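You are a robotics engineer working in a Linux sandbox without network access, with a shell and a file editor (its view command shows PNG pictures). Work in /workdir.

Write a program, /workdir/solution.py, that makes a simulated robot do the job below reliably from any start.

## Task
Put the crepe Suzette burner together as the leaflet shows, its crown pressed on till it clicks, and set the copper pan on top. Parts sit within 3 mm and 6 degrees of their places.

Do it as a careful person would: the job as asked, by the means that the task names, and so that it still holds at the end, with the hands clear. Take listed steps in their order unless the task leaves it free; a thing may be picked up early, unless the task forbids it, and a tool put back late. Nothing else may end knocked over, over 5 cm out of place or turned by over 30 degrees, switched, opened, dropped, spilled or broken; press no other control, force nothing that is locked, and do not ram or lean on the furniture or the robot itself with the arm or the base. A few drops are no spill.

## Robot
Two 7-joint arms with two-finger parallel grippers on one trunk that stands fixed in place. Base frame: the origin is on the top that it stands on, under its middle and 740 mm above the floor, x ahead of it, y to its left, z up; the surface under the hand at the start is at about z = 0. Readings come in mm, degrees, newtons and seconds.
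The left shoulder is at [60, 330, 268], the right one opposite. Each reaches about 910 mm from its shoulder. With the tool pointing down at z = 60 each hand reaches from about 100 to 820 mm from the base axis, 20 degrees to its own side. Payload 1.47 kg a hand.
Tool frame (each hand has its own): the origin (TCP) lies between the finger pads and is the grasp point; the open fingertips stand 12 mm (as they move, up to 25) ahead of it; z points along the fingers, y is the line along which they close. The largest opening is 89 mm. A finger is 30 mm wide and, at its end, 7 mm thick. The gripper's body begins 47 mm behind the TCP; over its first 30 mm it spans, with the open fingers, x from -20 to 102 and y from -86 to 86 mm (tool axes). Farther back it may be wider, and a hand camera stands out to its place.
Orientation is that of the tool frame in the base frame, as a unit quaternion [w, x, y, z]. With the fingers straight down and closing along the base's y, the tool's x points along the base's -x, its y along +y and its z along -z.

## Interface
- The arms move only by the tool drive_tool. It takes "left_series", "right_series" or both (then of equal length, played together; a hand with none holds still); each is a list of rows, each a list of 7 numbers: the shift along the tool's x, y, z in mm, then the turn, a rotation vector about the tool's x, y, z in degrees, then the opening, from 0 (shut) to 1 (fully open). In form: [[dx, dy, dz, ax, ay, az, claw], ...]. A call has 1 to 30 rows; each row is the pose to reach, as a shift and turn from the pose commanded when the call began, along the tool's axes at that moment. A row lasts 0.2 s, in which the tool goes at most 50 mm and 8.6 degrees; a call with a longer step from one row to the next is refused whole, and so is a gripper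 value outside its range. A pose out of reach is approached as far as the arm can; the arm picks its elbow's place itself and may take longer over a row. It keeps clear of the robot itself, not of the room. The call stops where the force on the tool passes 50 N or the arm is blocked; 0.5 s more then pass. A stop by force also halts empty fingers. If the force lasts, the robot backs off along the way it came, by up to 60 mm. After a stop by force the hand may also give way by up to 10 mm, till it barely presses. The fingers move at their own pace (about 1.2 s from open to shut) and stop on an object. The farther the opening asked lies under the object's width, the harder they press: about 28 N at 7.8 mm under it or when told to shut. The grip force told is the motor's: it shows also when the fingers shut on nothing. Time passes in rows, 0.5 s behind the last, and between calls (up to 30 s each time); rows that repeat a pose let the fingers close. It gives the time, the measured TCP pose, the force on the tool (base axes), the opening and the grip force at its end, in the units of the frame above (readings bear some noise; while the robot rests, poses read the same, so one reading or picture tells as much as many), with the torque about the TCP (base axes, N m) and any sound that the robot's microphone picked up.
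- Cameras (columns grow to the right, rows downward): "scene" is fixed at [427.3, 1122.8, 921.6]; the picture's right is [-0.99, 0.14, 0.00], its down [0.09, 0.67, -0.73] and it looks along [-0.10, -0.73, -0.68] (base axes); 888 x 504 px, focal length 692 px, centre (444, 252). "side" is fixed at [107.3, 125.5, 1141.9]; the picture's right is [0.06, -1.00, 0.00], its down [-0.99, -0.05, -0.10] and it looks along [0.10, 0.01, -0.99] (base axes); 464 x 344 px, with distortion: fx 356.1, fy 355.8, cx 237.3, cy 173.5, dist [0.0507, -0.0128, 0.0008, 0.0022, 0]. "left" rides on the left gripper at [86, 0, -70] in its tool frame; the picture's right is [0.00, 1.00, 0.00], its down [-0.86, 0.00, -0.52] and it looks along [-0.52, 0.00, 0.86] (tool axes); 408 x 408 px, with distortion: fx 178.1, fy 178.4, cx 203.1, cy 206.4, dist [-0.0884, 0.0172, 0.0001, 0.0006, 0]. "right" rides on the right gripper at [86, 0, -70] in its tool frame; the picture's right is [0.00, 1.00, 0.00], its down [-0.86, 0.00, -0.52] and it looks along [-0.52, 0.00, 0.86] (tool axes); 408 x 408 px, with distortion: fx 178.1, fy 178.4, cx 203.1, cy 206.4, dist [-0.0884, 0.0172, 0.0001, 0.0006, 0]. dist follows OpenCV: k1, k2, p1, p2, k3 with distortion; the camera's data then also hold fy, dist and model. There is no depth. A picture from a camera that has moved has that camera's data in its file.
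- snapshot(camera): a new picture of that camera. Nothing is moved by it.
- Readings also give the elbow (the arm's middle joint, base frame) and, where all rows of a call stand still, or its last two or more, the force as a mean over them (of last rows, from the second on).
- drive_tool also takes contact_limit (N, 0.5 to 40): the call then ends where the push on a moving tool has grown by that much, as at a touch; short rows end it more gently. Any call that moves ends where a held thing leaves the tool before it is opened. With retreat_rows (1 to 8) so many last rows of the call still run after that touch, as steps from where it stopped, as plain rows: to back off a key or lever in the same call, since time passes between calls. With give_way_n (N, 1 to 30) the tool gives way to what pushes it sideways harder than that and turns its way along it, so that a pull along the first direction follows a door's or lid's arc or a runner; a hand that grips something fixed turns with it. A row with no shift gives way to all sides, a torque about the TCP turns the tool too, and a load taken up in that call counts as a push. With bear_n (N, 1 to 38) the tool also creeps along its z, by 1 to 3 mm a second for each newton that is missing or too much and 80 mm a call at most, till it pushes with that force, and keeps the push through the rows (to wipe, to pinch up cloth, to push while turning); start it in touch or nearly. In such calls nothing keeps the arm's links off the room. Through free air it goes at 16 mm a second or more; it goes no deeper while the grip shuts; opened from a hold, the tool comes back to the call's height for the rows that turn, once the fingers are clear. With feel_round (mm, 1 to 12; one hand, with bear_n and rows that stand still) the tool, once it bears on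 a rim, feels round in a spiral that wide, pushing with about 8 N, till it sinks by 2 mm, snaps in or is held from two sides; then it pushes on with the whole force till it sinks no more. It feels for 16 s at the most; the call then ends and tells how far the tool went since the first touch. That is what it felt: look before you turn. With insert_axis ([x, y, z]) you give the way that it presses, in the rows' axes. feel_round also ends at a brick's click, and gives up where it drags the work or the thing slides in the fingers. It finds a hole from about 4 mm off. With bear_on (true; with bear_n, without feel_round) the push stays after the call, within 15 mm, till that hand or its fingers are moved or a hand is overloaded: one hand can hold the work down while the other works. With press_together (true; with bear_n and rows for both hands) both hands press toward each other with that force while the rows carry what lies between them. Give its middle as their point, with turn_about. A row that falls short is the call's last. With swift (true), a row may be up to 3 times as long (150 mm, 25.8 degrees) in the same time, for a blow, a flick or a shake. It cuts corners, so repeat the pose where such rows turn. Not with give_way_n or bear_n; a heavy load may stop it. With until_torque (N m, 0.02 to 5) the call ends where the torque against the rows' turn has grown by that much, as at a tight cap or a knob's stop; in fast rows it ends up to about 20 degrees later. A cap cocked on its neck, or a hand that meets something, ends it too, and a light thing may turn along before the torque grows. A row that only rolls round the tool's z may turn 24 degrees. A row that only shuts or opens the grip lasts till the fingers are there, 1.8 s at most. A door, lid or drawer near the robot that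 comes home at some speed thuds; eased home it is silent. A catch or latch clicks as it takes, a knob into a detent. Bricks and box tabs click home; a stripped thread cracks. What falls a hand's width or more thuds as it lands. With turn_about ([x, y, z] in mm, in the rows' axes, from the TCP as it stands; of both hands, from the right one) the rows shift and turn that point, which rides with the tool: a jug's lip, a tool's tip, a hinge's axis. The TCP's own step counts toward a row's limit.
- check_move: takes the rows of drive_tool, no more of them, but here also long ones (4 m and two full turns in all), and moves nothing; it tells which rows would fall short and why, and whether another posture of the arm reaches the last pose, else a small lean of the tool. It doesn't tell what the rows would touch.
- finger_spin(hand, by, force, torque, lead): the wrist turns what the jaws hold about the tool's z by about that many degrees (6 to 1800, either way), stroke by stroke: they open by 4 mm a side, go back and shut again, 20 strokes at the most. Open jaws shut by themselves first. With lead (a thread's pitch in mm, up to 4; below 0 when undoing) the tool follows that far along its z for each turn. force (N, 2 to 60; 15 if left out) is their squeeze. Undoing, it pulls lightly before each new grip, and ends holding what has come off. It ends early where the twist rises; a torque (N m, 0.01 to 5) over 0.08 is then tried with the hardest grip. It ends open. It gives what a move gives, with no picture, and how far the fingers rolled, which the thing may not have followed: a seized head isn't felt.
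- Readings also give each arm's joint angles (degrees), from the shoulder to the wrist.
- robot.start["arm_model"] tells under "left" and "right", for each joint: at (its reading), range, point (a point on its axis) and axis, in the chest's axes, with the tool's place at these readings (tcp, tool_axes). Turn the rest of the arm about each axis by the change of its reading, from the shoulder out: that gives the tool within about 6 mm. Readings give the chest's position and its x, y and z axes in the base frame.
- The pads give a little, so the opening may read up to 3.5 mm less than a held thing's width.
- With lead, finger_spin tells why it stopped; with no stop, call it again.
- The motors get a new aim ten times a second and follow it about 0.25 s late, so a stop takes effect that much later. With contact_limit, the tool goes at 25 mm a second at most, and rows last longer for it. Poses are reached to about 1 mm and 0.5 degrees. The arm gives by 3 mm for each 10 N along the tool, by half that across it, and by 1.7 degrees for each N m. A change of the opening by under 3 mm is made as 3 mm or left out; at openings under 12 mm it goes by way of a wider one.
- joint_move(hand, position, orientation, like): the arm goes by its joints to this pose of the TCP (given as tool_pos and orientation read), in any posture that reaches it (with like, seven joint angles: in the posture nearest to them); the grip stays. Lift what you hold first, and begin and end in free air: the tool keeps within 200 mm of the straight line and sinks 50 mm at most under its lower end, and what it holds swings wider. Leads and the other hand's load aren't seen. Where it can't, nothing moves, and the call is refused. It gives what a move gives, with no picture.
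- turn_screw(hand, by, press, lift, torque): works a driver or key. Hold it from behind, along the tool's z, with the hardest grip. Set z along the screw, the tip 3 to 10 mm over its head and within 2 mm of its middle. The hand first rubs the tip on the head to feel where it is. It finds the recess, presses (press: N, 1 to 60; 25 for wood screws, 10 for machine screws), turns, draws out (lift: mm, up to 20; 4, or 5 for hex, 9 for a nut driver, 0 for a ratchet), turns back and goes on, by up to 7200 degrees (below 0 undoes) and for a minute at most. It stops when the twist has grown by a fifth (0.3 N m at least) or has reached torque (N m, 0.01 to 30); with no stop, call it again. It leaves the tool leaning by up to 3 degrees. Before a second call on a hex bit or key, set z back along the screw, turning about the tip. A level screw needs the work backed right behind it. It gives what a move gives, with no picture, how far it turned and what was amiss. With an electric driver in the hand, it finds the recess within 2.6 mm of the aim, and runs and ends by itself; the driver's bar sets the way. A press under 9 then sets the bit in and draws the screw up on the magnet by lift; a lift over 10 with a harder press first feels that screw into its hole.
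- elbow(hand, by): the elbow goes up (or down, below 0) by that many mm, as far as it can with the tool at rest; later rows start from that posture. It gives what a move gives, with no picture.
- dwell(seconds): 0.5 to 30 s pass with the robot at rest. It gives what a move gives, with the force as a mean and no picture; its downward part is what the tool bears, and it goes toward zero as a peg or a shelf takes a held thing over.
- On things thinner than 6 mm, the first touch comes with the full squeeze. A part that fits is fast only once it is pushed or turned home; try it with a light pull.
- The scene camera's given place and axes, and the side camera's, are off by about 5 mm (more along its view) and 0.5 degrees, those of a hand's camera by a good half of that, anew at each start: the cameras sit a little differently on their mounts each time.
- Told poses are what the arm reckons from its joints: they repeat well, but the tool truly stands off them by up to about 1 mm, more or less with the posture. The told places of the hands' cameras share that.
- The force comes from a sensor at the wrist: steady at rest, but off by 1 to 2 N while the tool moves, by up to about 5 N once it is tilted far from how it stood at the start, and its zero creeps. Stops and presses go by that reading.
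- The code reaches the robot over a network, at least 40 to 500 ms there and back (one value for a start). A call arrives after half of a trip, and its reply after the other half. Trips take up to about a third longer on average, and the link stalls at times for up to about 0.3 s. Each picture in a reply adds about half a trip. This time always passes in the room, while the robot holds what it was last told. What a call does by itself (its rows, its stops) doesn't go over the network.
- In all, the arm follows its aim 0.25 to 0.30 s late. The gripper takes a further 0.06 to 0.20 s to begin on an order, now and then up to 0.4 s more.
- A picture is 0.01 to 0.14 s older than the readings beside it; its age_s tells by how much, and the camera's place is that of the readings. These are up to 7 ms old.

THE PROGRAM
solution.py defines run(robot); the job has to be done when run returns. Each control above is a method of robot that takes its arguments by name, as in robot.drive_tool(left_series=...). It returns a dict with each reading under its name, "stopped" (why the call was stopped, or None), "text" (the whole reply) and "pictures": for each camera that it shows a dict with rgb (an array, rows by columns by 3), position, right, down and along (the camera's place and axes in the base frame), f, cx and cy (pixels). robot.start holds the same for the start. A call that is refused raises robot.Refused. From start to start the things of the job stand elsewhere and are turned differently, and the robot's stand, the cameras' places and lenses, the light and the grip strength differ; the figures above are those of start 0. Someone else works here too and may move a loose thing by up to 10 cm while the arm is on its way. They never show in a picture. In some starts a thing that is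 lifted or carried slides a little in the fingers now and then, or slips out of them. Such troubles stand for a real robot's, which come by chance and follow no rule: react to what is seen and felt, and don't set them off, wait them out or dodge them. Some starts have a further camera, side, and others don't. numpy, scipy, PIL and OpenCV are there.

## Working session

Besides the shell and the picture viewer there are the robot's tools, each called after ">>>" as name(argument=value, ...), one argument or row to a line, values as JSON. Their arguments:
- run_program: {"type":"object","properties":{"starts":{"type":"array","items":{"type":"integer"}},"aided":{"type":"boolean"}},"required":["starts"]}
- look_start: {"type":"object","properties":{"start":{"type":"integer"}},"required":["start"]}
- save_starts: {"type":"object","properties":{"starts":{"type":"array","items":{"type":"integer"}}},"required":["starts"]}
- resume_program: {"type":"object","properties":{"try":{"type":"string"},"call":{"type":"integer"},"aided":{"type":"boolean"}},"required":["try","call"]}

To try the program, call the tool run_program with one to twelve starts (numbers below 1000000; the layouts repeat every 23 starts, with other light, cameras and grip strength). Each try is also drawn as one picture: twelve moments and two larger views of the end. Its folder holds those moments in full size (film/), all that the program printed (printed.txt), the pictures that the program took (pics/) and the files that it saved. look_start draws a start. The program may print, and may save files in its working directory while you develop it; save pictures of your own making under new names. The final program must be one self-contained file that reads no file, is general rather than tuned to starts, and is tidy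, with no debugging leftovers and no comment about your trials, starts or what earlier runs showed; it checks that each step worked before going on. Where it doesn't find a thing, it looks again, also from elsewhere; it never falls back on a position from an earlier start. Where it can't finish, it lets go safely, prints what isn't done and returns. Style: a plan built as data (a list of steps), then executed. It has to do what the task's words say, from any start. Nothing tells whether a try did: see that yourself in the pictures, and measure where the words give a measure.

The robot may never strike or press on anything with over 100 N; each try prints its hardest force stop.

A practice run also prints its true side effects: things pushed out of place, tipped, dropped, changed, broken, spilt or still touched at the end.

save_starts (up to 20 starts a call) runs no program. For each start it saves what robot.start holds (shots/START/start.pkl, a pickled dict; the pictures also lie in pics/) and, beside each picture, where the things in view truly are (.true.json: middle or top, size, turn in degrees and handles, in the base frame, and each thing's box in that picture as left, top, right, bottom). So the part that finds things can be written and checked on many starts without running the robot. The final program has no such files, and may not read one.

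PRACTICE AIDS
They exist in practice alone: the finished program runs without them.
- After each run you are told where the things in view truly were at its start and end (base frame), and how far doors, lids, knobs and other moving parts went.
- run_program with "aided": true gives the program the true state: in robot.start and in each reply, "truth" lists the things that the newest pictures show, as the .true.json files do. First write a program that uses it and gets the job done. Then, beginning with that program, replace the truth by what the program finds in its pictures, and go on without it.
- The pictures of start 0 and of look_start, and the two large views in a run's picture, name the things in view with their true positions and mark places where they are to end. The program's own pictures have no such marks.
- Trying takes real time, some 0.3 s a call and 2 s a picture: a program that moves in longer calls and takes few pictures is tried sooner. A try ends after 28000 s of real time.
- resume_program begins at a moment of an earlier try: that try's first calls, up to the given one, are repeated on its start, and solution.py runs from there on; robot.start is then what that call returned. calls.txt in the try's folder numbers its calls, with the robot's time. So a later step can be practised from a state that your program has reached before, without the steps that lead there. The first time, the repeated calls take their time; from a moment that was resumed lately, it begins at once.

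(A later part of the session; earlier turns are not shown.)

```bash
cd /workdir; cat src/g_cell.py
```

```text
# ----------------------------------------------------------------------------
# The work cell: what stands where, and how the arms get about and look around in it
# ----------------------------------------------------------------------------

LOOSE_THINGS = Block(shift(), 85, half_x=3000, half_y=3000)  # the layer in which anything may stand
RESTS = np.array([(azimuth, back, 0, elbow, 0, 180 - back - elbow, 0)
                  for azimuth in (-55, -30, -80, 0, -105, 15, 35)
                  for back, elbow in ((-45, 135), (-20, 115), (-20, 135), (-5, 95), (-5, 125), (10, 70))], float)
TOUCH = 8.0                   # N, the push that counts as a touch
ARM_MARGIN = 10.0             # added where the arms come near each other
SAG = 2.0                     # an arm may stand this much higher or lower than it reckons
FAIR_COST = 25.0
PROMISING, LEAD = 0.6, 0.15   # from afar a fit is believed with this promise and this lead over the next
WINDOWS = sorted(product((0, 100, -100), repeat=2), key=length)  # where around its last place a part may have fallen
TUMBLED = (3, 3, 3, 7, 7, 5)  # the spread of a first guess at how a fallen part lies
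ASKEW = [(3, 3, 4, 4, 4, 4), (9, 9, 12, 9, 9, 9)]  # spreads of a part that may not have gone into its place


def level(place, turning, height=0.5):
    """The spread of a thing that stands on a level surface."""
    return np.array([place, place, height, 0.1, 0.1, turning])


class Cell:
    def __init__(self, robot):
        self.robot = robot
        self.hands = [Hand(robot, name) for name in ("left", "right")]
        self.stand = POLE + [block for hand in self.hands for block in hand.arm.pedestal]
        self.things = []
        self.doubted = set()

    def thing(self, shape):
        return next(thing for thing in self.things if thing.shape is shape)

    def other(self, hand):
        return self.hands[hand is self.hands[0]]

    def riders(self, thing):
        return [rider for rider in self.things if rider.bearer is thing]

    def neighbours(self, thing):
        return [near for near in self.things if near is not thing and near.bearer is not thing]

    # Moving

    def room(self, hand, without=None, close=False):
        """The blocks that a hand has to keep off, but for the other arm's moving links."""
        other = self.other(hand).arm
        blocks = POLE + other.pedestal + [other.shoulder_room, FENCE]
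        for thing in self.things:
            if thing is not without and thing is not hand.load:
                known = close and BASE in (thing.shape, getattr(thing.bearer, "shape", None))
                blocks += [block.placed(thing.pose, 4 if known else 1) for block in thing.shape.bulk]
        return blocks

    def gaps(self, part, points):
        """How far these points keep from everything but this part."""
        blocks = self.room(self.hands[0], part) + self.hands[0].arm.pedestal
        return np.min([block.distance(points) for block in blocks], 0)

    def openness(self, part, spots):
        """How good these spots on the table are for a part: clear of all else, and near to both hands."""
        return np.minimum(self.gaps(part, spots), 120) - 0.15 * length(spots[:, :2] - (320, 0))

    def free_places(self, part, attitude):
        """Poses in which a part may be set aside on the table."""
        spots = np.array([(x, y, 10) for x in range(200, 561, 30) for y in range(-300, 301, 30)])
        merits = self.openness(part, spots)
        poses = [upright(*spot[:2], 0, yaw) @ attitude
                 for spot in spots[np.argsort(-merits)[:9:3]] for yaw in range(0, 360, 30)]
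        return [pose for pose in poses if self.gaps(part, carry(pose, part.shape.edges[::5, :3])).min() > 15]

    def handle_room(self, shape, pose):
        """How far the end of a part's handle keeps from the robot's stand and from the leaflet, on its way down."""
        leaflet = self.thing(LEAFLET)
        blocks = self.stand + [block.placed(leaflet.pose) for block in LEAFLET.bulk if block.least < 0]
        end = carry(pose, shape.edges[shape.edges[:, X] > 110, :3])
        return min(block.distance(np.vstack([end, end + (0, 0, 45)])).min() for block in blocks)

    @staticmethod
    def arm_blocks(hand, joints):
        centres, radii = hand.arm.balls(joints, gripper_balls(FULL_GAP))
        return [Block(shift(*centre) @ shift(z=-radius), 2 * radius, radius)
                for centre, radius in zip(centres, radii + ARM_MARGIN) if radius > 15 + ARM_MARGIN]

    def air(self, hand):
        """The blocks that bound the free air in which an arm travels."""
        other = self.other(hand)
        return self.room(hand) + [LOOSE_THINGS] + self.arm_blocks(other, other.joints)

    def travel(self, hand, joints):
        """Take an arm through free air to a posture."""
        hand.withdraw()
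        hand.free_height = 0.0
        for _ in range(4):
            path = hand.arm.path(hand.joints, joints, hand.balls(), self.air(hand))
            if path is None:
                break
            if hand.follow(path):
                return
        raise Trouble(f"there is no way through for the {hand.name} arm")

    def convey(self, hand, joints):
        """Take an arm with its load to a posture, as low over the table as the things on it allow."""
        arm, balls, air = hand.arm, hand.balls(), self.air(hand)
        room = [block for block in air if block is not LOOSE_THINGS]
        if arm.clearance(hand.joints, balls, room) < 5:
            hand.withdraw()
        raised = arm.nearest(shift(z=max(hand.free_height - hand.pose[Z, 3], 0)) @ hand.pose, hand.joints)
        guide = raised is not None and arm.path(raised, joints, balls, air)
        path = guide and arm.low_path([hand.joints, *guide], balls, room)
        if path:
            hand.free_height = max(hand.free_height, arm.tool(joints)[Z, 3])
        if not (path and hand.follow(path)):
            self.travel(hand, joints)

    def rest(self, hand, passing):
        """Where an arm may stay folded up, clear of these postures of the other; None if it does already."""
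        rests, balls = np.vstack([hand.joints, RESTS]), gripper_balls(FULL_GAP)
        spare = hand.arm.clearance(rests, balls, self.room(hand) + [LOOSE_THINGS])
        spare = np.where(spare > 7, np.minimum(spare + 25, 60), -np.inf)
        for joints in passing:
            spare = np.minimum(spare, hand.arm.clearance(rests, balls, self.arm_blocks(self.other(hand), joints)))
        spare[0] += (60 if spare[0] > 25 else 5) if length(RESTS - hand.joints).min() < 20 else -np.inf
        best = np.argmax(spare - 0.2 * np.arange(len(rests)))
        return rests[best] if best else None

    def make_way(self, hand, stances=()):
        """Fold the other arm up, so that this one can take these stances."""
        other = self.other(hand)
        if not hand.load:
            hand.withdraw()
        other.withdraw()
        stops = [hand.joints] + [found.joints for found in stances]
        rest = self.rest(other, [joints for a, b in zip(stops, stops[1:]) for joints in passage(a, b, 25)[1:]])
        if rest is None:
            return
        if (other.arm.clearance(rest, other.balls(), self.arm_blocks(hand, hand.joints)) < 20
                or other.arm.path(other.joints, rest, other.balls(), self.air(other)) is None):
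            own = self.rest(hand, np.linspace(other.joints, rest, 6))
            if own is not None:
                self.travel(hand, own)
        self.travel(other, rest)

    def reach_over(self, part, top, gap):
        """Bring the fingertips of the handier hand over a point on a part. Gives the hand and its pose in touch."""
        options = []
        for hand, tilt, yaw in product(self.hands, (0, 15, -15, 35), range(0, 360, 15)):
            tool = pinches(upright(*top, yaw), gap, gap, [tilt])[0].tool
            found = hand.mount is not None and stance(hand.arm, tool, -70 * tool[:3, Z], gripper_balls(gap),
                                                      self.room(hand, part, close=True), like=hand.joints)
            options += [(found.cost + abs(tilt) / 5, found, hand)] if found else []
        if not options:
            raise Trouble(f"no hand can reach the {part.shape.name}")
        _, found, hand = min(options, key=lambda option: option[0])
        self.make_way(hand, [found])
        hand.grip(gap)
        self.travel(hand, found.joints)
        return hand, found.tool

    def draw_out(self, part):
        """Put the fingertips on a part that cannot be grasped as it lies, and draw it towards the open table."""
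        points = carry(part.pose, part.shape.edges[:, :3])
        top = np.r_[points.mean(0)[:2], points[:, Z].max()]
        ways = circle(50, 0)[:, :3]
        way = ways[np.argmax(self.openness(part, (*top[:2], 10) + ways) + 0.3 * abs(ways @ part.pose[:3, Y]))]
        hand, touching = self.reach_over(part, top, 0)
        hand.glide(touching @ shift(z=-8), contact_limit=TOUCH)
        hand.glide(touching @ shift(z=top[Z]), pace=2, contact_limit=TOUCH / 2)
        hand.glide(frame(way) @ hand.pose, pace=3, bear_n=TOUCH / 2)
        hand.withdraw()
        part.pose = frame(way) @ part.pose
        self.find_again(part)

    def outlook(self, hand, tools, limit=FAIR_COST):
        """The best stance in free air among these poses of the tool, if there is any."""
        return best_stance(hand.arm, tools, 0, hand.balls(), self.air(hand), limit, hand.joints)

    def look_from(self, hand, joints):
        """The view of a hand's camera in this posture, or None if the arm cannot get there."""
        try:
            self.travel(hand, joints)
        except Lost:
            raise
        except Trouble:
            return None
        return self.look(hand.name)

    def look_over(self, hand, place, heights, slants=(0.2, -0.5)):
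        """Views of a place by a hand's camera, from as many sides as there are heights, at the first slant it can."""
        def outlook(above, aside):
            tools = [above @ shift(aside) @ turn(Y, tilt) @ FINGERS_DOWN for tilt in (0, 15, -15)]
            return self.outlook(hand, tools, 12)

        self.make_way(hand)
        yaws = []
        for height in heights:
            for slant in slants:
                options = {yaw: outlook(upright(*place[:2], height, yaw), slant * height) for yaw in range(0, 360, 20)}
                if any(options.values()):
                    break
            merits = {yaw: abs(wrap(np.subtract(yaws, yaw))).min(initial=120) / 12 - found.cost
                      for yaw, found in options.items() if found}
            for yaw in sorted(merits, key=merits.get, reverse=True)[:3]:
                view = self.look_from(hand, options[yaw].joints)
                if view:
                    yaws.append(yaw)
                    yield view
                    break

    # Looking

    def view(self, camera, picture):
        balls = [block.balls() for block in POLE + self.hands[0].arm.column + self.hands[1].arm.column]
        carrier = None
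        for hand in self.hands:
            covering = np.column_stack(hand.arm.balls(hand.joints, gripper_balls(hand.gap)))
            balls.append(covering[:LOWER_BALLS.start] if hand.name == camera else covering)
            carrier = hand if hand.name == camera else carrier
        if carrier is None:
            return View(picture, np.eye(4), np.vstack(balls))
        carrier.follow_camera(picture)
        mount = np.eye(4) if carrier.mount is None else carrier.mount
        return View(picture, mount, np.vstack(balls), carrier.pose, carrier.gap)

    def look(self, camera):
        return self.view(camera, self.robot.snapshot(camera=camera)["pictures"][camera])

    def screens(self, thing):
        """What stands near enough to hide a thing, apart from its riders."""
        return [(near.pose, near.shape.solid) for near in self.neighbours(thing)
                if length((near.pose - thing.pose)[:3, 3]) < 220]

    def whole(self, thing):
        """The shape of a thing with all that rides on it."""
        riders = [(rider.shape, rider.local) for rider in self.riders(thing)]
        return joined([(thing.shape, np.eye(4))] + riders) if riders else thing.shape

    def match(self, thing, views, spread, pose=None):
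        """Fit a thing, with its riders, to these views, from its own pose or from another."""
        pose = thing.pose if pose is None else pose
        attitude = thing.shape.attitude(pose)
        stand = pose @ inverse(attitude)
        if thing.shape.propped(pose) and not thing.bearer:
            spread = np.maximum(spread, (1, 1, 1, 1.5, 1.5, 1.5))
        elif not thing.bearer:
            stand = upright(*stand[:2, 3], 0, yaw_of(stand))
        spread = np.multiply(spread, (1, 1, 1, 1, 1, bool(thing.shape.period) or attitude is not UPRIGHT))
        return fit(self.whole(thing), stand @ attitude, views, spread, self.screens(thing), stand)

    def measure(self, thing, views, spread):
        """Correct a thing's pose by these views."""
        found = self.match(thing, views, spread)
        if found.score < SURE:
            raise Lost(thing)
        thing.pose = found.pose

    def anchored(self, thing, views):
        """The views that show a thing, each shifted to show it just where it is thought to stand."""
        shown = []
        for view in views:
            found = self.match(thing, [view], level(2, 1, SAG))
            view.pose = frame((thing.pose - found.pose)[:3, 3]) @ view.pose
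            shown += [view] if found.score > SURE else []
        if not shown:
            raise Lost(thing)
        return shown

    def seating(self, part, views):
        """Fit a part that rides on another: where it is thought to sit, unless it clearly lies askew."""
        askew = max(self.match(part, views, spread) for spread in ASKEW)
        return plainest([self.match(part, views, level(1, 1)), askew], 0.15)

    def check_around(self, thing, view):
        """Make sure that the neighbours of a thing have not been moved."""
        for near in self.things:
            if (not near.bearer and near.shape is not LEAFLET and near not in self.doubted
                    and near not in (thing, thing.bearer) and length((near.pose - thing.pose)[:2, 3]) < 260):
                found = self.match(near, [view], level(4, 4))
                if found.score < SURE / 2 and found.extent > 80:
                    self.doubted.add(near)
                    raise Lost(near)

    def confirm(self, thing, views, spread, pose):
        """Fit a thing from a first guess at its pose, which cannot tell where a guard has its window."""
        found = self.match(thing, views, spread, pose)
        if GUARD in [part.shape for part in [thing] + self.riders(thing)]:
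            found = self.match(thing, views, spread,
                               best_turn(self.whole(thing), found.pose, views, self.screens(thing)))
        return found

    def pick_out(self, thing, chart, allowed):
        """Fits of a thing at its likeliest places on a chart, where nothing else stands; the most promising first."""
        points = np.dstack([chart.places, np.full(allowed.shape, 1.0)])
        for block in POLE[:1] + [hand.arm.column[0] for hand in self.hands] + [
                replace(block, bore=0).placed(near.pose) for near in self.neighbours(thing)
                for block in near.shape.bulk]:
            allowed = allowed & (np.maximum(block.distance(points), block.least) > 7)
        leads = []
        for pose, likeness in chart.candidates(thing.shape, allowed, 6):
            pose = min(turns_of(thing.shape, pose), key=lambda turned: abs(yaw_of(inverse(thing.pose) @ turned)))
            leads.append(replace(self.confirm(thing, chart.views, level(3, 4), pose), likeness=likeness))
        return sorted(leads, key=lambda lead: -lead.promise)

    def inspect(self, thing):
        """Look at a thing from close by, to tell which way round it and its riders stand. Gives the views."""
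        place = thing.pose[:3, 3]
        height = max([140] + [carry(near.pose, near.shape.edges[:, :3])[:, Z].max() + 56
                              for near in self.things if length(near.pose[:2, 3] - place[:2]) < 70])
        for hand in sorted(self.hands, key=lambda hand: abs(length(place[:2] - hand.arm.shoulder[:2]) - 380)):
            self.calibrate(hand)
            views = list(self.look_over(hand, place, [height] * 3))
            if views:
                break
        else:
            raise Trouble(f"no hand can look at the {thing.shape.name}")
        self.measure(thing, views, level(4, 4))
        for part in [thing] + self.riders(thing):
            if part.shape.lookalikes and not part.fitted:
                spread = level(1, 1) if lean_of(part.pose) < 5 else TUMBLED
                part.pose = max(self.match(part, views, spread, part.pose @ twin)
                                for twin in [np.eye(4), *part.shape.lookalikes]).pose
        return views

    def sweep(self, azimuths):
        """Views of the whole table: from the fixed cameras and from each hand at these bearings."""
        views = []
        for hand in self.hands:
            self.make_way(hand)
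            for azimuth in azimuths:
                foot = shift(*hand.arm.shoulder[:2])
                found = self.outlook(hand, [
                    foot @ turn(Z, -hand.arm.side * (azimuth + more)) @ upright(reach, 0, 330) @ turn(Y, -8)
                    @ turn(Z, 180) @ FINGERS_DOWN for more, reach in ((0, 330), (0, 260), (-15, 260), (15, 260))])
                views.append(found and self.look_from(hand, found.joints))
        self.make_way(self.hands[0])
        views += [self.look(camera) for camera in self.robot.start["pictures"] if camera in ("scene", "side")]
        return [view for view in views if view]

    def table_chart(self, views):
        chart = Chart(views, (-300, -950), (950, 950), 2.5)
        return chart, between(chart.places[..., X], -150, 800) & (abs(chart.places[..., Y]) < 800)

    def find_again(self, thing):
        """Find a thing that has gone from its place, and which way round it stands."""
        bearer, local = thing.bearer, thing.local
        if bearer:
            thing.ride_on(None)
            try:
                self.search(bearer)
                views = self.inspect(bearer)
            finally:
                thing.bearer, thing.local = bearer, local
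            found = self.seating(thing, views)
            if found.score > SURE:
                thing.pose = found.pose
                return
            thing.ride_on(None)
            thing.fitted = False
        self.search(thing)
        if thing.shape in (GUARD, RACK, SUPPORT):
            self.inspect(thing)

    def search(self, thing):
        """Look for a thing around its last place first, then all over the table."""
        def everywhere():
            yield from self.sightings(thing, thing.pose, WINDOWS)
            leads = self.pick_out(thing, *self.table_chart(self.sweep((95, 50, 0, -45))))
            yield self.close_in(thing, leads, WINDOWS[:1])

        found = clearest(everywhere())
        if found.merit < FOUND:
            raise Trouble(f"the {thing.shape.name} is nowhere to be seen")
        thing.pose = found.pose

    def close_in(self, thing, leads, windows=()):
        """The best fit of a thing from close by, at the places that promise most from afar."""
        return clearest(found for lead in leads[:3] for found in self.sightings(thing, lead.pose, windows))

    def sightings(self, thing, pose, windows):
        """Look around a pose, and give fits of a thing there: as it would stand, then as it might have fallen."""
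        place, known = pose[:2, 3], self.neighbours(thing)
        for hand in sorted(self.hands, key=lambda hand: (not hand.load, length(hand.pose[:2, 3] - place))):
            self.calibrate(hand, thing)
            views = []
            for view in self.look_over(hand, place, (240, 240, 300)):
                views.append(view)
                if len(views) > 1:
                    chart = Chart(views, place - 330, place + 330)
                    leads = self.pick_out(thing, chart, length(chart.places - place) < 170)
                    yield max(leads + [self.match(thing, views, level(3, 3), pose)], key=lambda lead: lead.merit)
            if len(views) > 1 and windows and thing.shape not in (BASE, RACK):
                chart = Chart([view.without(known) for view in views], place - 330, place + 330)
                relief = chart.relief(known)
                for window in windows:
                    best = max(self.confirm(thing, chart.views, TUMBLED, guess)
                               for guess in chart.tumbled(thing.shape, relief, place + window, 12))
                    yield self.match(thing, views, level(1, 1), best.pose)

    def calibrate(self, hand, astray=None):
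        """Find out how a hand's camera sits on it, unless that is known, by looking at one thing from all sides."""
        def awkwardness(thing):
            distance = length(thing.pose[:2, 3] - hand.arm.shoulder[:2])
            return abs(distance - 340) - 130 * (thing.shape is BASE)

        standing = [thing for thing in self.things if thing.shape in (BASE, GUARD, RACK, CROWN, REGULATOR)
                    and not thing.bearer and thing is not astray]
        for thing in sorted(standing, key=awkwardness):
            if hand.mount is not None:
                break
            views, poses = [], []
            lowest = 135 + 50 * any(rider.shape is GUARD for rider in self.riders(thing))
            for view in self.look_over(hand, thing.pose[:3, 3], np.add(lowest, (80, 0, 0, 80, 0))):
                seen = self.match(thing, [view], (5, 5, 4, 0.5, 0.5, 3))
                if seen.score < SURE:
                    raise Lost(thing)
                views.append(view)
                poses.append(seen.pose)
            if len(views) > 3:
                mount, pose, score = mounting(self.whole(thing), views, poses, self.screens(thing))
                if score < SURE:
                    raise Lost(thing)
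                hand.mount, thing.pose = mount, pose
```

```bash
cd /workdir; cat src/i_plan.py
```

```text
# ----------------------------------------------------------------------------
# The steps of the job. Each can be begun again from wherever a trouble left it.
# ----------------------------------------------------------------------------

ATTEMPTS = 7
TOLERANCE, TURN_TOLERANCE = 2.7, 5.0  # a part that sits further off its place is fitted anew
CENTRED, ALIGNED = 1.5, 3.0           # and the pan is nudged till it sits as well as this
REGULATOR_SEAT, PAN_SEAT = upright(0, 0, 65, -90), shift(z=112)
HANDLE_ROOM, MOST_SLIDE = 14.0, 44.0
CLICK = "snap"


class Step:
    def put_aside(self, cell):
        """Set down safely whatever the step has in hand."""


class FindLeaflet(Step):
    """The leaflet and the wall behind it bound the space that the arms may use."""

    title = "find the leaflet"

    def do(self, cell):
        views = [cell.view(*shown) for shown in cell.robot.start["pictures"].items()]
        for nod in (20, -40, 20, None):
            chart = Chart(views, (-300, -1000), (1200, 1000), 6.0)
            allowed = between(length(chart.places), 300, 950) & (chart.places[..., X] > 0)
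            pose, likeness = chart.candidates(LEAFLET, allowed, 1)[0]
            if likeness > 0.6:
                cell.things.append(Thing(LEAFLET, fit(LEAFLET, pose, views, level(5, 2, 2)).pose))
                return
            if nod:
                for hand in cell.hands:
                    hand.glide(hand.pose @ turn(Y, nod), contact_limit=TOUCH)
                views += [cell.look(hand.name) for hand in cell.hands]
        raise Trouble("the leaflet is nowhere to be seen")


class FindParts(Step):
    title = "find the parts"

    def __init__(self):
        self.missing = [BASE, PAN, GUARD, RACK, CROWN, WICK, REGULATOR, CUP]
        self.bearings = cycle([(80, 15, -50), (110, 50, -20), (95, 30, -5)])
        self.views = []

    def do(self, cell):
        self.views += cell.sweep(next(self.bearings))
        chart, allowed = cell.table_chart(self.views)
        for closely in (False, False, True):
            for shape in list(self.missing):
                thing = Thing(shape, UPRIGHT)
                found, rival, *_ = leads = cell.pick_out(thing, chart, allowed)
                sure = found.promise > max(PROMISING, rival.promise + LEAD)
                if closely and not sure:
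                    found = cell.close_in(thing, leads)
                    sure = found.merit > FOUND
                if sure:
                    cell.things.append(Thing(shape, found.pose))
                    self.missing.remove(shape)
        if self.missing:
            raise Trouble(f"the {self.missing[0].name} is nowhere to be seen")
        self.views.clear()
        rack = cell.thing(RACK)
        cell.things += [Thing(SUPPORT, rack.pose @ slot @ shift(2.5), rack) for slot in SLOTS]


@dataclass
class Inspect(Step):
    title: str
    shape: Shape

    def do(self, cell):
        cell.inspect(cell.thing(self.shape))


@dataclass
class Fitting(Step):
    """Take a part, set it in its place on the burner and see that it sits there."""

    title: str
    shape: Shape
    seat: np.ndarray  # its pose on the base
    mate: Shape       # the part that it has to fit
    hover: float      # it is brought to this height above its seat
    poise: float      # and lined up at this one

    def __post_init__(self):
        self.hold = self.aside = None
        self.failed = []

    def middle(self, cell):
        """The base's pose, shifted under the part's mate, wherever that has come to sit."""
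        base, mate = cell.thing(BASE), cell.thing(self.mate)
        return upright(*mate.pose[:2, 3], base.pose[Z, 3], yaw_of((mate if self.mate.period else base).pose))

    def place(self, cell):
        return Thing(self.shape, self.middle(cell) @ self.seat, cell.thing(BASE))

    def choices(self, cell):
        """Lists of the poses in which the part may end, the better list first."""
        return [turns_of(self.shape, self.place(cell).pose)]

    def do(self, cell):
        try:
            if not self.hold or not self.hold.part.fitted:
                self.bring(cell)
            self.check(cell)
        except Lost as lost:
            if self.hold and lost.thing is self.hold.part and not lost.thing.bearer:
                self.guess_fall(cell, lost.thing)
            raise
        except Trouble:
            self.failed += [self.hold] if self.hold else []
            self.put_aside(cell)
            raise

    def guess_fall(self, cell, part):
        """A part that has slipped out right over its old place or its new one is first looked for there."""
        for place in (self.aside, self.place(cell)):
            if place.bearer and length((part.pose - place.pose)[:2, 3]) < 15:
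                part.ride_on(place.bearer)
                part.pose, part.fitted = place.pose, place is not self.aside

    def fetch(self, cell):
        """Take the part up. If no hand can bring it to its place in one go, it is first set aside."""
        for _ in range(3):
            parts = [self.hold.part] if self.hold else [
                thing for thing in cell.things if thing.shape is self.shape and not thing.fitted]
            for places in self.choices(cell):
                hold = Hold.easiest(cell, parts, places, self.hover, self.failed, FAIR_COST)
                if hold:
                    self.hold, self.seat = hold, inverse(self.middle(cell)) @ hold.goal
                    if not self.aside or not (hold.part.bearer or self.shape.propped(hold.part.pose)):
                        self.aside = Thing(self.shape, hold.part.pose, hold.part.bearer)
                    hold.take_up()
                    return
            for attitude in (UPRIGHT, self.shape.attitude(parts[0].pose)):
                hold = hold or Hold.easiest(
                    cell, parts, cell.free_places(parts[0], attitude), HIGH, self.failed, 3 * FAIR_COST)
            if hold:
                self.hold, self.aside = hold, Thing(self.shape, hold.goal)
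                hold.take_up()
                self.put_aside(cell)
            elif not parts[0].bearer:
                cell.draw_out(parts[0])
            self.failed = []
        raise Trouble(f"no hand can bring the {self.shape.name} to its place")

    def bring(self, cell):
        if not self.hold or not self.hold.hand.load:
            self.fetch(cell)
        self.hold.hand.heard = ""
        if not self.hold.set_down(self.place(cell), self.hover, self.poise):
            raise Trouble(f"the {self.shape.name} does not go in")
        self.hold.let_go(cell.thing(BASE))
        self.hold.part.pose, self.hold.part.fitted = self.place(cell).pose, True

    def last_looks(self, cell):
        hand = self.hold.hand
        if hand.pose[Z, 3] > hand.free_height - CLOSE_LOOK:
            yield from cell.look_over(hand, cell.thing(BASE).pose[:3, 3], (210, 210))
        else:
            for height in (CLOSE_LOOK, self.hover - 10):
                hand.rise(height)
                yield cell.look(hand.name)

    def misfit(self, cell):
        """See how the part has come to sit. Gives its pose in the frame of its place."""
        part, base, views = self.hold.part, cell.thing(BASE), list(self.last_looks(cell))
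        part.ride_on(None)
        try:
            views = cell.anchored(base, views)
        finally:
            part.ride_on(base)
        found = cell.seating(part, views)
        if found.score < SURE:
            raise Lost(part)
        part.pose = found.pose
        return inverse(self.place(cell).pose) @ found.pose

    def check(self, cell):
        off = self.misfit(cell)
        if (length(off[:2, 3]) > TOLERANCE or off[Z, 3] > HOME or lean_of(off) > TURN_TOLERANCE
                or self.shape.period and abs(yaw_of(off)) > TURN_TOLERANCE):
            self.hold.part.fitted = False
            raise Trouble(f"the {self.shape.name} does not sit right")

    def put_aside(self, cell):
        if self.hold and self.hold.hand.load:
            try:
                self.hold.set_down(self.aside, HIGH, 25)
            except Lost:
                raise
            except Trouble:
                self.hold.lower()
            self.hold.let_go(self.aside.bearer)
            self.hold.hand.withdraw()


class PanFitting(Fitting):
    def choices(self, cell):
        """The handle points as in the leaflet if there is room for it, else any way in which there is."""
        poses = [self.middle(cell) @ turn(Z, yaw) @ PAN_SEAT for yaw in range(0, 360, 20)]
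        as_shown = [poses[:1]] if cell.handle_room(PAN, poses[0]) > HANDLE_ROOM - 5 else []
        return as_shown + [[pose for pose in poses if cell.handle_room(PAN, pose) > 35]]

    def last_looks(self, cell):
        """From above the pan hides the burner, so it is looked at aslant."""
        return cell.look_over(self.hold.hand, cell.thing(BASE).pose[:3, 3], (210, 210, 210), (-0.4, -0.2, -0.7))

    def misfit(self, cell):
        """Nothing centres the pan but the hand, so it is nudged by whatever it is off."""
        off = super().misfit(cell)
        for _ in range(4):
            goal = self.hold.part.pose @ inverse(upright(*off[:2, 3], 0, yaw_of(off)))
            settled = length(off[:2, 3]) < CENTRED and abs(yaw_of(off)) < ALIGNED
            if settled or lean_of(off) > TURN_TOLERANCE or not self.hold.nudge_to(goal):
                break
            off = super().misfit(cell)
        return off


class MakeRoom(Step):
    """Slide the base a little by its ring, if a handle would otherwise meet the robot or the leaflet."""

    title = "make room for the handles"

    def __init__(self):
        self.moved = np.zeros(3)

    def do(self, cell):
        base = cell.thing(BASE)
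        for _ in range(2):
            slide = self.best_slide(cell, base)
            hold = slide.any() and Hold.easiest(cell, [base], [base.pose], CLOSE_LOOK, [], 2 * FAIR_COST)
            if hold:
                hold.seize()
                before = base.pose
                hold.slide(slide)
                self.moved += (base.pose - before)[:3, 3]

    def best_slide(self, cell, base):
        blocks = cell.stand + [block.placed(near.pose) for near in cell.neighbours(base) for block in near.shape.bulk]

        def drawback(slide):
            pose = frame(slide) @ base.pose
            gap = min(block.distance(carry(pose, circle(90, 10)[:, :3])).min() for block in blocks)
            return (2 * length(slide) + slide.any() * (max(50 - gap, 0) + 1000 * (gap < 8))
                    + 20 * max(HANDLE_ROOM - cell.handle_room(REGULATOR, pose @ REGULATOR_SEAT), 0)
                    + 130 * (cell.handle_room(PAN, pose @ PAN_SEAT) < HANDLE_ROOM))

        slides = [spin(Z, bearing) @ (distance, 0, 0) for bearing in range(0, 360, 15)
                  for distance in np.linspace(9, MOST_SLIDE - 0.1, 6)]
        return min([np.zeros(3)] + [slide for slide in slides if length(self.moved + slide) < MOST_SLIDE],
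                   key=drawback)


class PressCrown(Step):
    """Push on the crown with the fingertips, one to each side of the stem, unless it has clicked."""

    title = "press the crown on till it clicks"
    gap = 26.0

    def do(self, cell):
        crown = cell.thing(CROWN)
        if not any(CLICK in hand.heard for hand in cell.hands):
            self.press(cell, crown)
        crown.local[Z, 3] = 50

    def press(self, cell, crown):
        top = carry(crown.pose, (0, 0, 14))
        hand, touching = cell.reach_over(crown, top, self.gap)
        cell.measure(crown.bearer, [cell.look(hand.name)], level(3, 2))
        touching = frame(carry(crown.pose, (0, 0, 14)) - top) @ touching
        hand.glide(shift(z=4) @ touching, contact_limit=TOUCH)
        for push in (20, 38):
            hand.glide(shift(z=-18) @ touching, pace=1, contact_limit=push)
            hand.glide(shift(z=4) @ touching)
            if CLICK in hand.heard:
                return
        raise Trouble("the crown has not clicked")


class StandBack(Step):
    title = "take the hands away"

    def do(self, cell):
        for hand in cell.hands:
            cell.make_way(hand)


def build_plan():
    """The job, in the order of the leaflet's drawings."""
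    return [
        FindLeaflet(),
        FindParts(),
        Fitting("set the fuel cup in the base's ring", CUP, shift(z=24), BASE, hover=80, poise=16),
        Fitting("put the wick block in the cup", WICK, shift(z=28), CUP, hover=70, poise=38),
        Fitting("set the crown over the stem", CROWN, shift(z=52), WICK, hover=60, poise=36),
        PressCrown(),
        MakeRoom(),
        Fitting("lay the regulator on the crown", REGULATOR, REGULATOR_SEAT, WICK, hover=50, poise=26),
        Inspect("see where the wind guard has its window", GUARD),
        Fitting("set the wind guard over them", GUARD, shift(z=16), BASE, hover=95, poise=62),
        Inspect("see which way the pan supports face", RACK),
        *[Fitting(f"set pan support {number} in its notch", SUPPORT, turn(Z, notch) @ shift(58.5, 0, 70), GUARD,
                  hover=60, poise=37) for number, notch in enumerate(NOTCHES, 1)],
        PanFitting("set the pan on top", PAN, PAN_SEAT, BASE, hover=48, poise=15),
        StandBack(),
    ]


def carry_out(step, cell):
    """Do a step. After a trouble, look for whatever has gone astray and begin it again."""
    astray = None
    for _ in range(ATTEMPTS):
        try:
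            if astray:
                cell.find_again(astray)
                astray = None
            step.do(cell)
            return True
        except Trouble as trouble:
            print(f"{step.title}: {trouble}")
            astray = trouble.thing if isinstance(trouble, Lost) else astray
    return False


def run(robot):
    cell, plan = Cell(robot), build_plan()
    for index, step in enumerate(plan):
        if not carry_out(step, cell):
            for wind_up in (step.put_aside, StandBack().do):
                with suppress(Trouble):
                    wind_up(cell)
            print("Not done:", "; ".join(left.title for left in plan[index:]))
            return
    print("The burner is put together and the pan is on top.")
```

```bash
cd /workdir; cat src/d_vision.py
```

```text
# ----------------------------------------------------------------------------
# Seeing: things are picked out on charts of the table, then fitted by their edges
# ----------------------------------------------------------------------------

FAR = 1e5
SURE = 0.33               # the score of a fit that bears out a thing where it was expected
CLEAR, FOUND = 0.58, 0.45  # merits of a fit in a search: beyond doubt, and enough if there is no better
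LEANS = np.array([turn(Z, way) @ turn(X, lean) @ turn(Z, -way) for lean in range(0, 49, 12)
                  for way in np.linspace(0, 360, lean // 2 or 1, endpoint=False)])
JOSTLES = np.array([upright(1.3 * x, 1.3 * y, 0, 4 * yaw) for x, y, yaw in product((-1, 0, 1), repeat=3)])


def edge_tensor(image, blur):
    """The products of the colour gradients, as three channels."""
    smooth = cv2.GaussianBlur(image, (0, 0), blur)
    dx, dy = (cv2.Sobel(smooth, -1, *order, scale=0.125) for order in ((1, 0), (0, 1)))
    return np.dstack([(a * b) @ np.full(3, 1 / 3, np.float32) for a, b in ((dx, dx), (dx, dy), (dy, dy))])


def sample(image, places, how=cv2.INTER_LINEAR):
    return cv2.remap(image, places.astype(np.float32), None, how)


def edge_fields(tensor, faint, spreads):
    """Thinned edges as two channels, the cosine and sine of twice their direction, blurred by each spread."""
    doubled = tensor[..., 2] - tensor[..., 0] - 2j * tensor[..., 1]
    strength, across = np.sqrt(abs(doubled)), np.angle(-doubled) / 2
    places = np.dstack(np.indices(strength.shape, np.float32)[::-1])
    step = np.dstack([np.cos(across), np.sin(across)])
    crest = (strength >= sample(strength, places + step)) & (strength > sample(strength, places - step))
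    doubled *= crest / (strength**2 + faint**2)
    field = np.dstack([doubled.real, doubled.imag])
    return [cv2.GaussianBlur(field, (0, 0), spread) * (2.3 * spread) for spread in spreads]


def doubled_direction(directions):
    x, y = np.moveaxis(directions, -1, 0)[:2]
    return np.stack([x * x - y * y, 2 * x * y], -1) / (x * x + y * y + 1e-12)[..., None]


def gripper_solid(gap):
    def solid(x, y, z):
        back, aside = finger_reach(gap) + 2 - z, abs(y) - gap / 2
        finger = (abs(x) < 17) & between(back, 0, 90) & between(aside, -1, np.interp(back, [25, 60], [11, 44]))
        links = (abs(x) < 17) & (back > 48) & between(aside, -14, 0)
        return finger | links | (abs(x) < 30) & (abs(y) < 62) & between(z, -140, -38)
    return solid


def camera_pose(picture):
    axes = Rotation.from_matrix(np.c_[picture["right"], picture["down"], picture["along"]])
    return frame(picture["position"], axes.as_matrix())


class View:
    """One picture, with its camera and with the parts of the robot that are in its way."""

    def __init__(self, picture, mount, robot_balls, tool=None, gap=FULL_GAP):
        self.rgb = np.asarray(picture["rgb"], np.uint8)
        self.told = camera_pose(picture)
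        self.pose = self.told @ mount
        self.focal = np.float32([picture["f"], picture.get("fy", picture["f"])])
        self.centre = np.float32([picture["cx"], picture["cy"]])
        self.distortion = np.float32(picture.get("dist", np.zeros(5)))
        self.tool = tool
        self.screens = [] if tool is None else [(tool, gripper_solid(gap))]
        self.depth = self.clear_depth(robot_balls)
        if tool is not None:
            robot_balls = np.vstack([robot_balls, placed_balls(tool, gripper_balls(gap)[:-3])])
        self.open = np.float32(self.clear_depth(robot_balls) == FAR)
        self.zoom = 1 if tool is None else 2
        enlarged = cv2.resize(np.float32(self.rgb), None, fx=self.zoom, fy=self.zoom, interpolation=cv2.INTER_CUBIC)
        self.tensor = edge_tensor(enlarged, self.zoom / 2) * self.zoom**2

    @cached_property
    def fields(self):
        """Edges blurred widely and narrowly."""
        return [cv2.resize(field, self.rgb.shape[1::-1], interpolation=cv2.INTER_AREA)
                for field in edge_fields(self.tensor, 3.0, (2.5 * self.zoom, self.zoom))]

    @cached_property
    def lit(self):
        """How far each pixel's surroundings are bright enough for edges to show."""
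        grey = cv2.blur(self.rgb.mean(2), (3, 3))
        brightest = cv2.dilate(grey, np.ones((5, 5))) / np.percentile(grey[self.open > 0], 85)
        return np.clip((brightest - 0.12) / 0.16, 0.1, 1).astype(np.float32)

    @cached_property
    def tints(self):
        """How dark and how warm in colour each pixel is beside the table."""
        pixels = self.rgb[self.open > 0]
        low, high = np.percentile(pixels.sum(1), (55, 92))
        table = np.median(pixels[between(pixels.sum(1), low - 1, high + 1)], 0)
        relative = (cv2.GaussianBlur(np.float32(self.rgb), (0, 0), 0.6) + 6) / np.float32(table + 6)
        warm = np.clip((np.log(relative[..., 0] / relative[..., 2]) - 0.25) / 0.3, 0, 1)
        return {DARK: np.clip((0.62 - relative.mean(2)) / 0.2, 0, 1) * (1 - warm), WARM: warm}

    def pixels(self, points):
        """Where points, given in the camera's frame, lie in the picture."""
        flat = np.clip(points[..., :2] / np.maximum(points[..., 2:], 1), -2.5, 2.5)
        k1, k2, p1, p2, k3 = self.distortion
        r2 = flat[..., :1] ** 2 + flat[..., 1:] ** 2
        skew = np.array([p2, p1])
        bent = flat * (1 + r2 * (k1 + r2 * (k2 + r2 * k3)) + 2 * (flat @ skew)[..., None]) + r2 * skew
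        return bent * self.focal + self.centre

    def project(self, poses, edges):
        """The pixels of edge samples, and the step in pixels from one sample to the next."""
        axes = np.swapaxes(poses[..., :3, :3], -1, -2)
        points = edges[:, :3] @ axes + poses[..., None, :3, 3]
        pixels = self.pixels(points)
        return pixels, (self.pixels(points + 0.1 * EDGE_STEP * edges[:, 3:] @ axes) - pixels) * 10

    def clear_depth(self, balls):
        """How far each pixel sees before it meets one of these balls."""
        depth = np.full(self.rgb.shape[:2], FAR, np.float32)
        centres = carry(inverse(self.pose), balls[:, :3])
        around = circle(6, 0)[:, :3] / 6
        for index in np.argsort(-length(centres)):
            centre, radius = centres[index], balls[index, 3]
            if centre[Z] > 0.7 * radius:
                rim = self.pixels(around @ np.linalg.svd(centre[None])[2][::-1] * radius + centre)
                cv2.fillConvexPoly(depth, cv2.convexHull(rim.round().astype(np.int32)), length(centre))
        return np.pad(depth[3:-3, 3:-3], 3)

    def visible(self, shape, pose, screens):
        """The edges of a shape at this pose that neither it nor anything else hides."""
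        eye = self.pose[:3, 3]
        edges = shape.outline(carry(inverse(pose), eye))
        pixels, steps = self.project(inverse(self.pose) @ pose, edges)
        in_front = length(carry(pose, edges[:, :3]) - eye) < sample(self.depth, pixels[None], cv2.INTER_NEAREST)[0]
        edges = edges[in_front & (length(steps) > 0.15)]
        for place, solid in [(pose, shape.solid), *self.screens, *screens]:
            points = carry(inverse(place) @ pose, edges[:, :3])
            rays = carry(inverse(place), eye) - points
            reach = length(rays)[:, None]
            share = np.minimum(np.linspace(1.5, min(reach.max(initial=2), 330), 170) / reach, 1)
            inside = solid(*(points.T[..., None] + rays.T[..., None] * share).astype(np.float32))
            edges = edges[~inside.any(1)]
        return edges

    def without(self, things):
        """This view with the edges of these things wiped out."""
        view, kept = copy(self), np.ones(self.tensor.shape[:2], np.float32)
        for thing in things:
            pixels, steps = self.project(inverse(self.pose) @ thing.pose, self.visible(thing.shape, thing.pose, ()))
            dashes = (pixels[:, None] + steps[:, None] * [[-0.5], [0.5]] + 0.5) * self.zoom
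            cv2.polylines(kept, list(np.int32(dashes)), False, 0, 3 * self.zoom)
        view.tensor = self.tensor * cv2.GaussianBlur(kept, (0, 0), 1)[..., None]
        vars(view).pop("fields", None)
        return view

    def seek(self, pixels, normals, reach):
        """How far along each normal the picture has an edge, and how distinct it is."""
        offsets = np.arange(-reach, reach + 0.01, 0.25)
        places = (pixels[:, None] + offsets[:, None] * normals[:, None]) * self.zoom + (self.zoom - 1) / 2
        xx, xy, yy = np.moveaxis(sample(self.tensor, places, cv2.INTER_CUBIC), -1, 0)
        a, b = normals[:, :1], normals[:, 1:]
        across = np.sqrt(np.maximum(xx * a * a + 2 * xy * a * b + yy * b * b, 0))
        along = np.sqrt(np.maximum(xx + yy - across**2, 0))[:, 1:-1]
        before, here, after = across[:, :-2], across[:, 1:-1], across[:, 2:]
        crest = (here > before) & (here >= after) & (here > 2.5) & (here > 2 * along)
        merit = crest * np.sqrt(here) * np.exp(-2 * (offsets[1:-1] / reach) ** 2)
        best = np.arange(len(pixels)), merit.argmax(1)
        bend = np.minimum(before[best] - 2 * here[best] + after[best], -1e-6)
        between_samples = np.clip(0.125 * (before[best] - after[best]) / bend, -0.25, 0.25)
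        return offsets[1:-1][best[1]] + between_samples, crest[best] * np.minimum(here[best] / 10, 1)


def adjust(sights, seen_from, spread, reaches=(3, 2, 1.5, 1.25)):
    """Fit some numbers so that edges meet the pictures; also tell how much of each sight then does.

    A sight is a view with the edges that show in it. seen_from(view, numbers) gives their pose
    in that camera, and spread how far from zero the numbers may be expected.
    """
    numbers, nudges = np.zeros(len(spread)), np.eye(len(spread)) * 0.01
    for reach in reaches:
        rows = []
        for view, edges in sights:
            poses = np.array([seen_from(view, numbers + nudge) for nudge in [0, *nudges]])
            pixels, steps = view.project(poses, edges)
            normals = steps[0, :, ::-1] * (1, -1) / length(steps[0])[:, None]
            offsets, distinct = view.seek(pixels[0], normals, reach)
            slopes = ((pixels[1:] - pixels[0]) * normals).sum(-1).T / 0.01
            extent = np.minimum(length(steps[0]) / 2, 1) * sample(view.lit, pixels[:1])[0]
            rows.append((slopes, offsets, distinct, extent))
        slopes, offsets, distinct, _ = map(np.concatenate, zip(*rows))
        worth = np.concatenate([extent / (1 + extent.sum() / 60) for *_, extent in rows])
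        change, prior = np.zeros(len(spread)), np.diag(1 / np.square(spread))
        for _ in range(5):
            weights = worth * distinct / (0.2 + (offsets - slopes @ change) ** 2 * (1.6 / reach) ** 2)
            weighted = slopes.T * weights
            change = np.linalg.solve(weighted @ slopes + prior, weighted @ offsets - prior @ numbers)
        numbers = numbers + change
    tallies = [(extent @ ((distinct > 0) & (abs(offsets - slopes @ change) < 0.6)), extent.sum())
               for slopes, offsets, distinct, extent in rows]
    return numbers, np.array(tallies)


def agreement(sights, poses, sharp):
    """How well the edges of the sights lie on edges in the pictures, for each of many poses."""
    total, extent = np.zeros(len(poses)), 10.0
    for view, edges in sights:
        pixels, steps = view.project(inverse(view.pose) @ poses, edges[::1 + len(edges) // 300])
        field = sample(view.fields[sharp], pixels)
        weights = np.minimum(length(steps[0]) / 2, 1)
        total += np.minimum((field * doubled_direction(steps)).sum(-1), 1) @ weights
        extent += weights.sum()
    return total / extent


@dataclass
class Fit:
    pose: np.ndarray
    score: float           # the share of its visible edges that the pictures bear out
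    extent: float          # how much of its edges is visible, in pairs of pixels
    likeness: float = 0.0  # how much its place on a chart looked like it

    @property
    def merit(self):
        return self.score * self.extent / (self.extent + 25)

    @property
    def promise(self):
        return self.score + self.likeness

    def __lt__(self, other):
        return self.score < other.score


def sights_of(shape, pose, views, screens):
    sights = [(view, view.visible(shape, pose, screens)) for view in views]
    return [sight for sight in sights if len(sight[1]) > 3]


def fit(shape, pose, views, spread, screens=(), pivot=None, hunt=True):
    """Fit a shape's pose. It may be off by about `spread`, a twist about the pivot frame."""
    pivot = pose if pivot is None else pivot
    spread = np.maximum(spread, 0.01)
    local = inverse(pivot) @ pose
    sights = sights_of(shape, pose, views, screens)
    if sights and hunt:
        best, chance = np.zeros(6), np.random.default_rng(0)
        for scale, sharp in ((1, 0), (0.5, 0), (0.3, 1), (0.12, 1)):
            twists = best + np.vstack([np.zeros(6), chance.normal(0, scale * spread, (300, 6))])
            merit = agreement(sights, pivot @ from_twist(twists) @ local, sharp)
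            best = twists[(merit - 0.004 * length(twists / spread) ** 2).argmax()]
        local = from_twist(best) @ local
        sights = sights_of(shape, pivot @ local, views, screens)
    if not sights:
        return Fit(pose, 0.0, 0.0)
    twist, tallies = adjust(sights, lambda view, twist: inverse(view.pose) @ pivot @ from_twist(twist) @ local,
                            spread, (2, 1.5, 1.25, 1.25))
    matched, extent = tallies.sum(0)
    return Fit(pivot @ from_twist(twist) @ local, matched / (extent + 3), extent)


def plainest(fits, slack=0.06):
    """The first of some ever freer fits that is about as good as the best."""
    return next(found for found in fits if found.score > max(fits).score - slack - 7 / (found.extent + 20))


def clearest(fits):
    """The first of some fits that is beyond doubt, or else the best."""
    best = Fit(UPRIGHT, 0.0, 0.0)
    for found in fits:
        best = found if found.merit > best.merit else best
        if best.merit > CLEAR:
            break
    return best


def best_turn(shape, pose, views, screens):
    """The pose, turned about its own upright to where the shape's edges agree best."""
    coarse = [pose @ turn(Z, yaw) for yaw in range(0, 360, 30)]
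    fine = frame(np.zeros((15, 3)), spin(Z, np.arange(-14, 15, 2)))
    merits = [agreement(sights_of(shape, middle, views, screens), middle @ fine, 0) for middle in coarse]
    i, j = np.unravel_index(np.argmax(merits), np.shape(merits))
    return coarse[i] @ fine[j]


def mounting(shape, views, poses, screens):
    """How a hand's camera truly sits, from the poses that one thing seemed to have in its views."""
    spread = np.array([2, 2, 3, 0.2, 0.2, 0.2, 8, 8, 0.15, 0.05, 0.05, 4])
    sights = [(view, view.visible(shape, pose, screens)) for view, pose in zip(views, poses)]

    def seen_from(view, numbers):
        return inverse(view.told @ from_twist(numbers[:6])) @ stand @ from_twist(numbers[6:])

    def misfit(numbers):
        return np.concatenate([numbers / spread] + [
            np.subtract(*view.project(np.array([seen_from(view, numbers), inverse(view.pose) @ pose]),
                                      edges[::10])[0]).ravel() for (view, edges), pose in zip(sights, poses)])

    stand = upright(*poses[-1][:2, 3], 0, yaw_of(poses[-1]))
    rough = least_squares(misfit, np.zeros(12)).x
    rest, tallies = adjust(sights, lambda view, numbers: seen_from(view, rough + numbers), spread)
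    return from_twist((rough + rest)[:6]), stand @ from_twist((rough + rest)[6:]), min(np.divide(*tallies.T))


class Chart:
    """What some views show of a stretch of the table, mapped from above at any height."""

    def __init__(self, views, low, high, cell=2.0):
        self.views, self.cell, self.spectra = views, cell, {}
        counts = [next_fast_len(int(span / cell)) for span in np.subtract(high, low)]
        self.places = np.dstack(np.indices(counts[::-1])[::-1]) * cell + low

    def spectrum(self, kind, z):
        """The evidence for edges or for a tint at this height, ready for correlating."""
        if (kind, z) not in self.spectra:
            total, weights = 0, 0.01
            plane = np.float32(np.dstack([self.places, np.full(self.places.shape[:2], z)]))
            for view in self.views:
                points = cv2.transform(plane, inverse(view.pose)[:3])
                pixels = view.pixels(points)
                footprint = length(points) ** 3 / float(view.focal[0] ** 2 * abs(view.pose[Z, 3] - z))
                weight = sample(view.open, pixels) / footprint
                if kind == EDGE:
                    tensor = edge_tensor(sample(np.float32(view.rgb), pixels, cv2.INTER_CUBIC), 0.7)
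                    evidence = edge_fields(tensor, self.cell * 0.8, [1.0])[0] @ np.complex64([1, 1j])
                elif kind == INK:
                    grey = cv2.blur(sample(view.rgb.mean(2), pixels), (3, 3)) + 20
                    paper = cv2.morphologyEx(grey, cv2.MORPH_CLOSE, np.ones((round(100 / self.cell),) * 2))
                    evidence = np.clip((0.88 - grey / paper) / 0.15, 0, 1)
                else:
                    evidence = sample(view.tints[kind], pixels)
                total, weights = total + weight * evidence, weights + weight
            self.spectra[kind, z] = fft2((total / weights).astype(np.complex64))
        return self.spectra[kind, z]

    def likeness(self, marks, pose):
        """How much each place looks like these marks, if they are posed so about it."""
        total = 0
        for kind, samples, weight in marks:
            samples = moved(pose, samples)
            stencil = np.zeros(self.places.shape[:2], np.complex64)
            columns, rows = np.round(samples[:, :2] / self.cell).astype(int).T
            values = doubled_direction(samples[:, 3:]) @ (1, 1j) if kind == EDGE else 1
            np.add.at(stencil, (rows, columns), values * weight / len(samples))
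            total = total + self.spectrum(kind, round(samples[0, Z])) * fft2(stencil).conj()
        return ifft2(total).real

    def candidates(self, shape, allowed, count):
        """The likeliest poses of a shape among the allowed places, with their likeness."""
        yaws = np.arange(0, 360, 4.5)
        ways = [(shape.marks, turn(Z, yaw)) for yaw in yaws[yaws <= (shape.period if shape is not GUARD else 0)]]
        ways += [(shape.side_marks, turn(Z, yaw) @ side) for side in shape.sides[:2] for yaw in yaws[::2]
                 if shape.side_marks]
        best, best_way = np.full(allowed.shape, -1.0), np.zeros(allowed.shape, int)
        for index, way in enumerate(ways):
            likeness = self.likeness(*way)
            best_way[likeness > best] = index
            best = np.maximum(best, likeness)
        self.spectra.clear()
        best, found = np.where(allowed, best, -1), []
        for _ in range(count):
            peak = np.unravel_index(best.argmax(), best.shape)
            found.append((shift(*self.places[peak]) @ ways[best_way[peak]][1], best[peak]))
            best[length(self.places - self.places[peak]) < 20] = -1
        return found

    def relief(self, things):
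        """How high these things stand over each place."""
        heights = np.zeros(self.places.shape[:2], np.float32)
        for thing in things:
            points = carry(thing.pose, thing.shape.edges[:, :3])
            under = between(self.places, points.min(0)[:2] - 2, points.max(0)[:2] + 2).all(-1)
            for z in np.arange(1, points[:, Z].max(), 2):
                local = carry(inverse(thing.pose), np.insert(self.places[under], Z, z, 1))
                heights[under] = np.maximum(heights[under], (z + 1) * thing.shape.solid(*local.T))
        return heights

    def tumbled(self, shape, relief, middle, count):
        """The likeliest poses of a shape that has fallen near a place and lies as low as the relief lets it."""
        places = self.places[::2, ::2][(abs(self.places[::2, ::2] - middle) < 52).all(-1)]
        points = shape.edges[::1 + len(shape.edges) // 150, :3]
        ways = [(turn(Z, yaw) @ side, LEANS if index < 2 else LEANS[:1])
                for index, side in enumerate(shape.sides) for yaw in range(0, 360, 12)]
        ways += [(turn(Z, yaw), LEANS) for yaw in range(0, 360 if shape.period and shape is not GUARD else 1, 8)]
        poses, merits = [], []
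        for way, leans in ways:
            leaning = leans @ frame(rotation=way[:3, :3]) @ shift(*-points.mean(0))
            lifts = np.array([
                (sample(relief, (places[:, None] + below[:, :2] - self.places[0, 0]) / self.cell, cv2.INTER_NEAREST)
                 - below[:, Z]).max(1) for below in (carry(lean, points) for lean in leaning)])
            lean, place = np.nonzero((lifts < lifts.min(0) + 4) | (lifts == lifts[0]))
            spots = frame(np.c_[places[place], lifts[lean, place]])
            sights = [(view, edges[::3]) for view, edges in
                      sights_of(shape, shift(*middle, np.median(lifts[0])) @ leaning[0], self.views, ())]
            rough = agreement(sights, spots @ leaning[lean], 0)
            best = np.argsort(-rough)[:15]
            poses.append(np.concatenate(spots[best, None] @ JOSTLES @ leaning[lean[best], None]))
            merits.append(np.repeat(rough[best], len(JOSTLES)) / 3 + agreement(sights, poses[-1], 1))
        poses, merits = np.vstack(poses), np.concatenate(merits)
        for _ in range(count):
            best = poses[merits.argmax()]
            merits[length((poses - best)[:, :3] @ np.c_[points[::30], np.ones(len(points[::30]))].T).max(1) < 18] = -1
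            yield best
```

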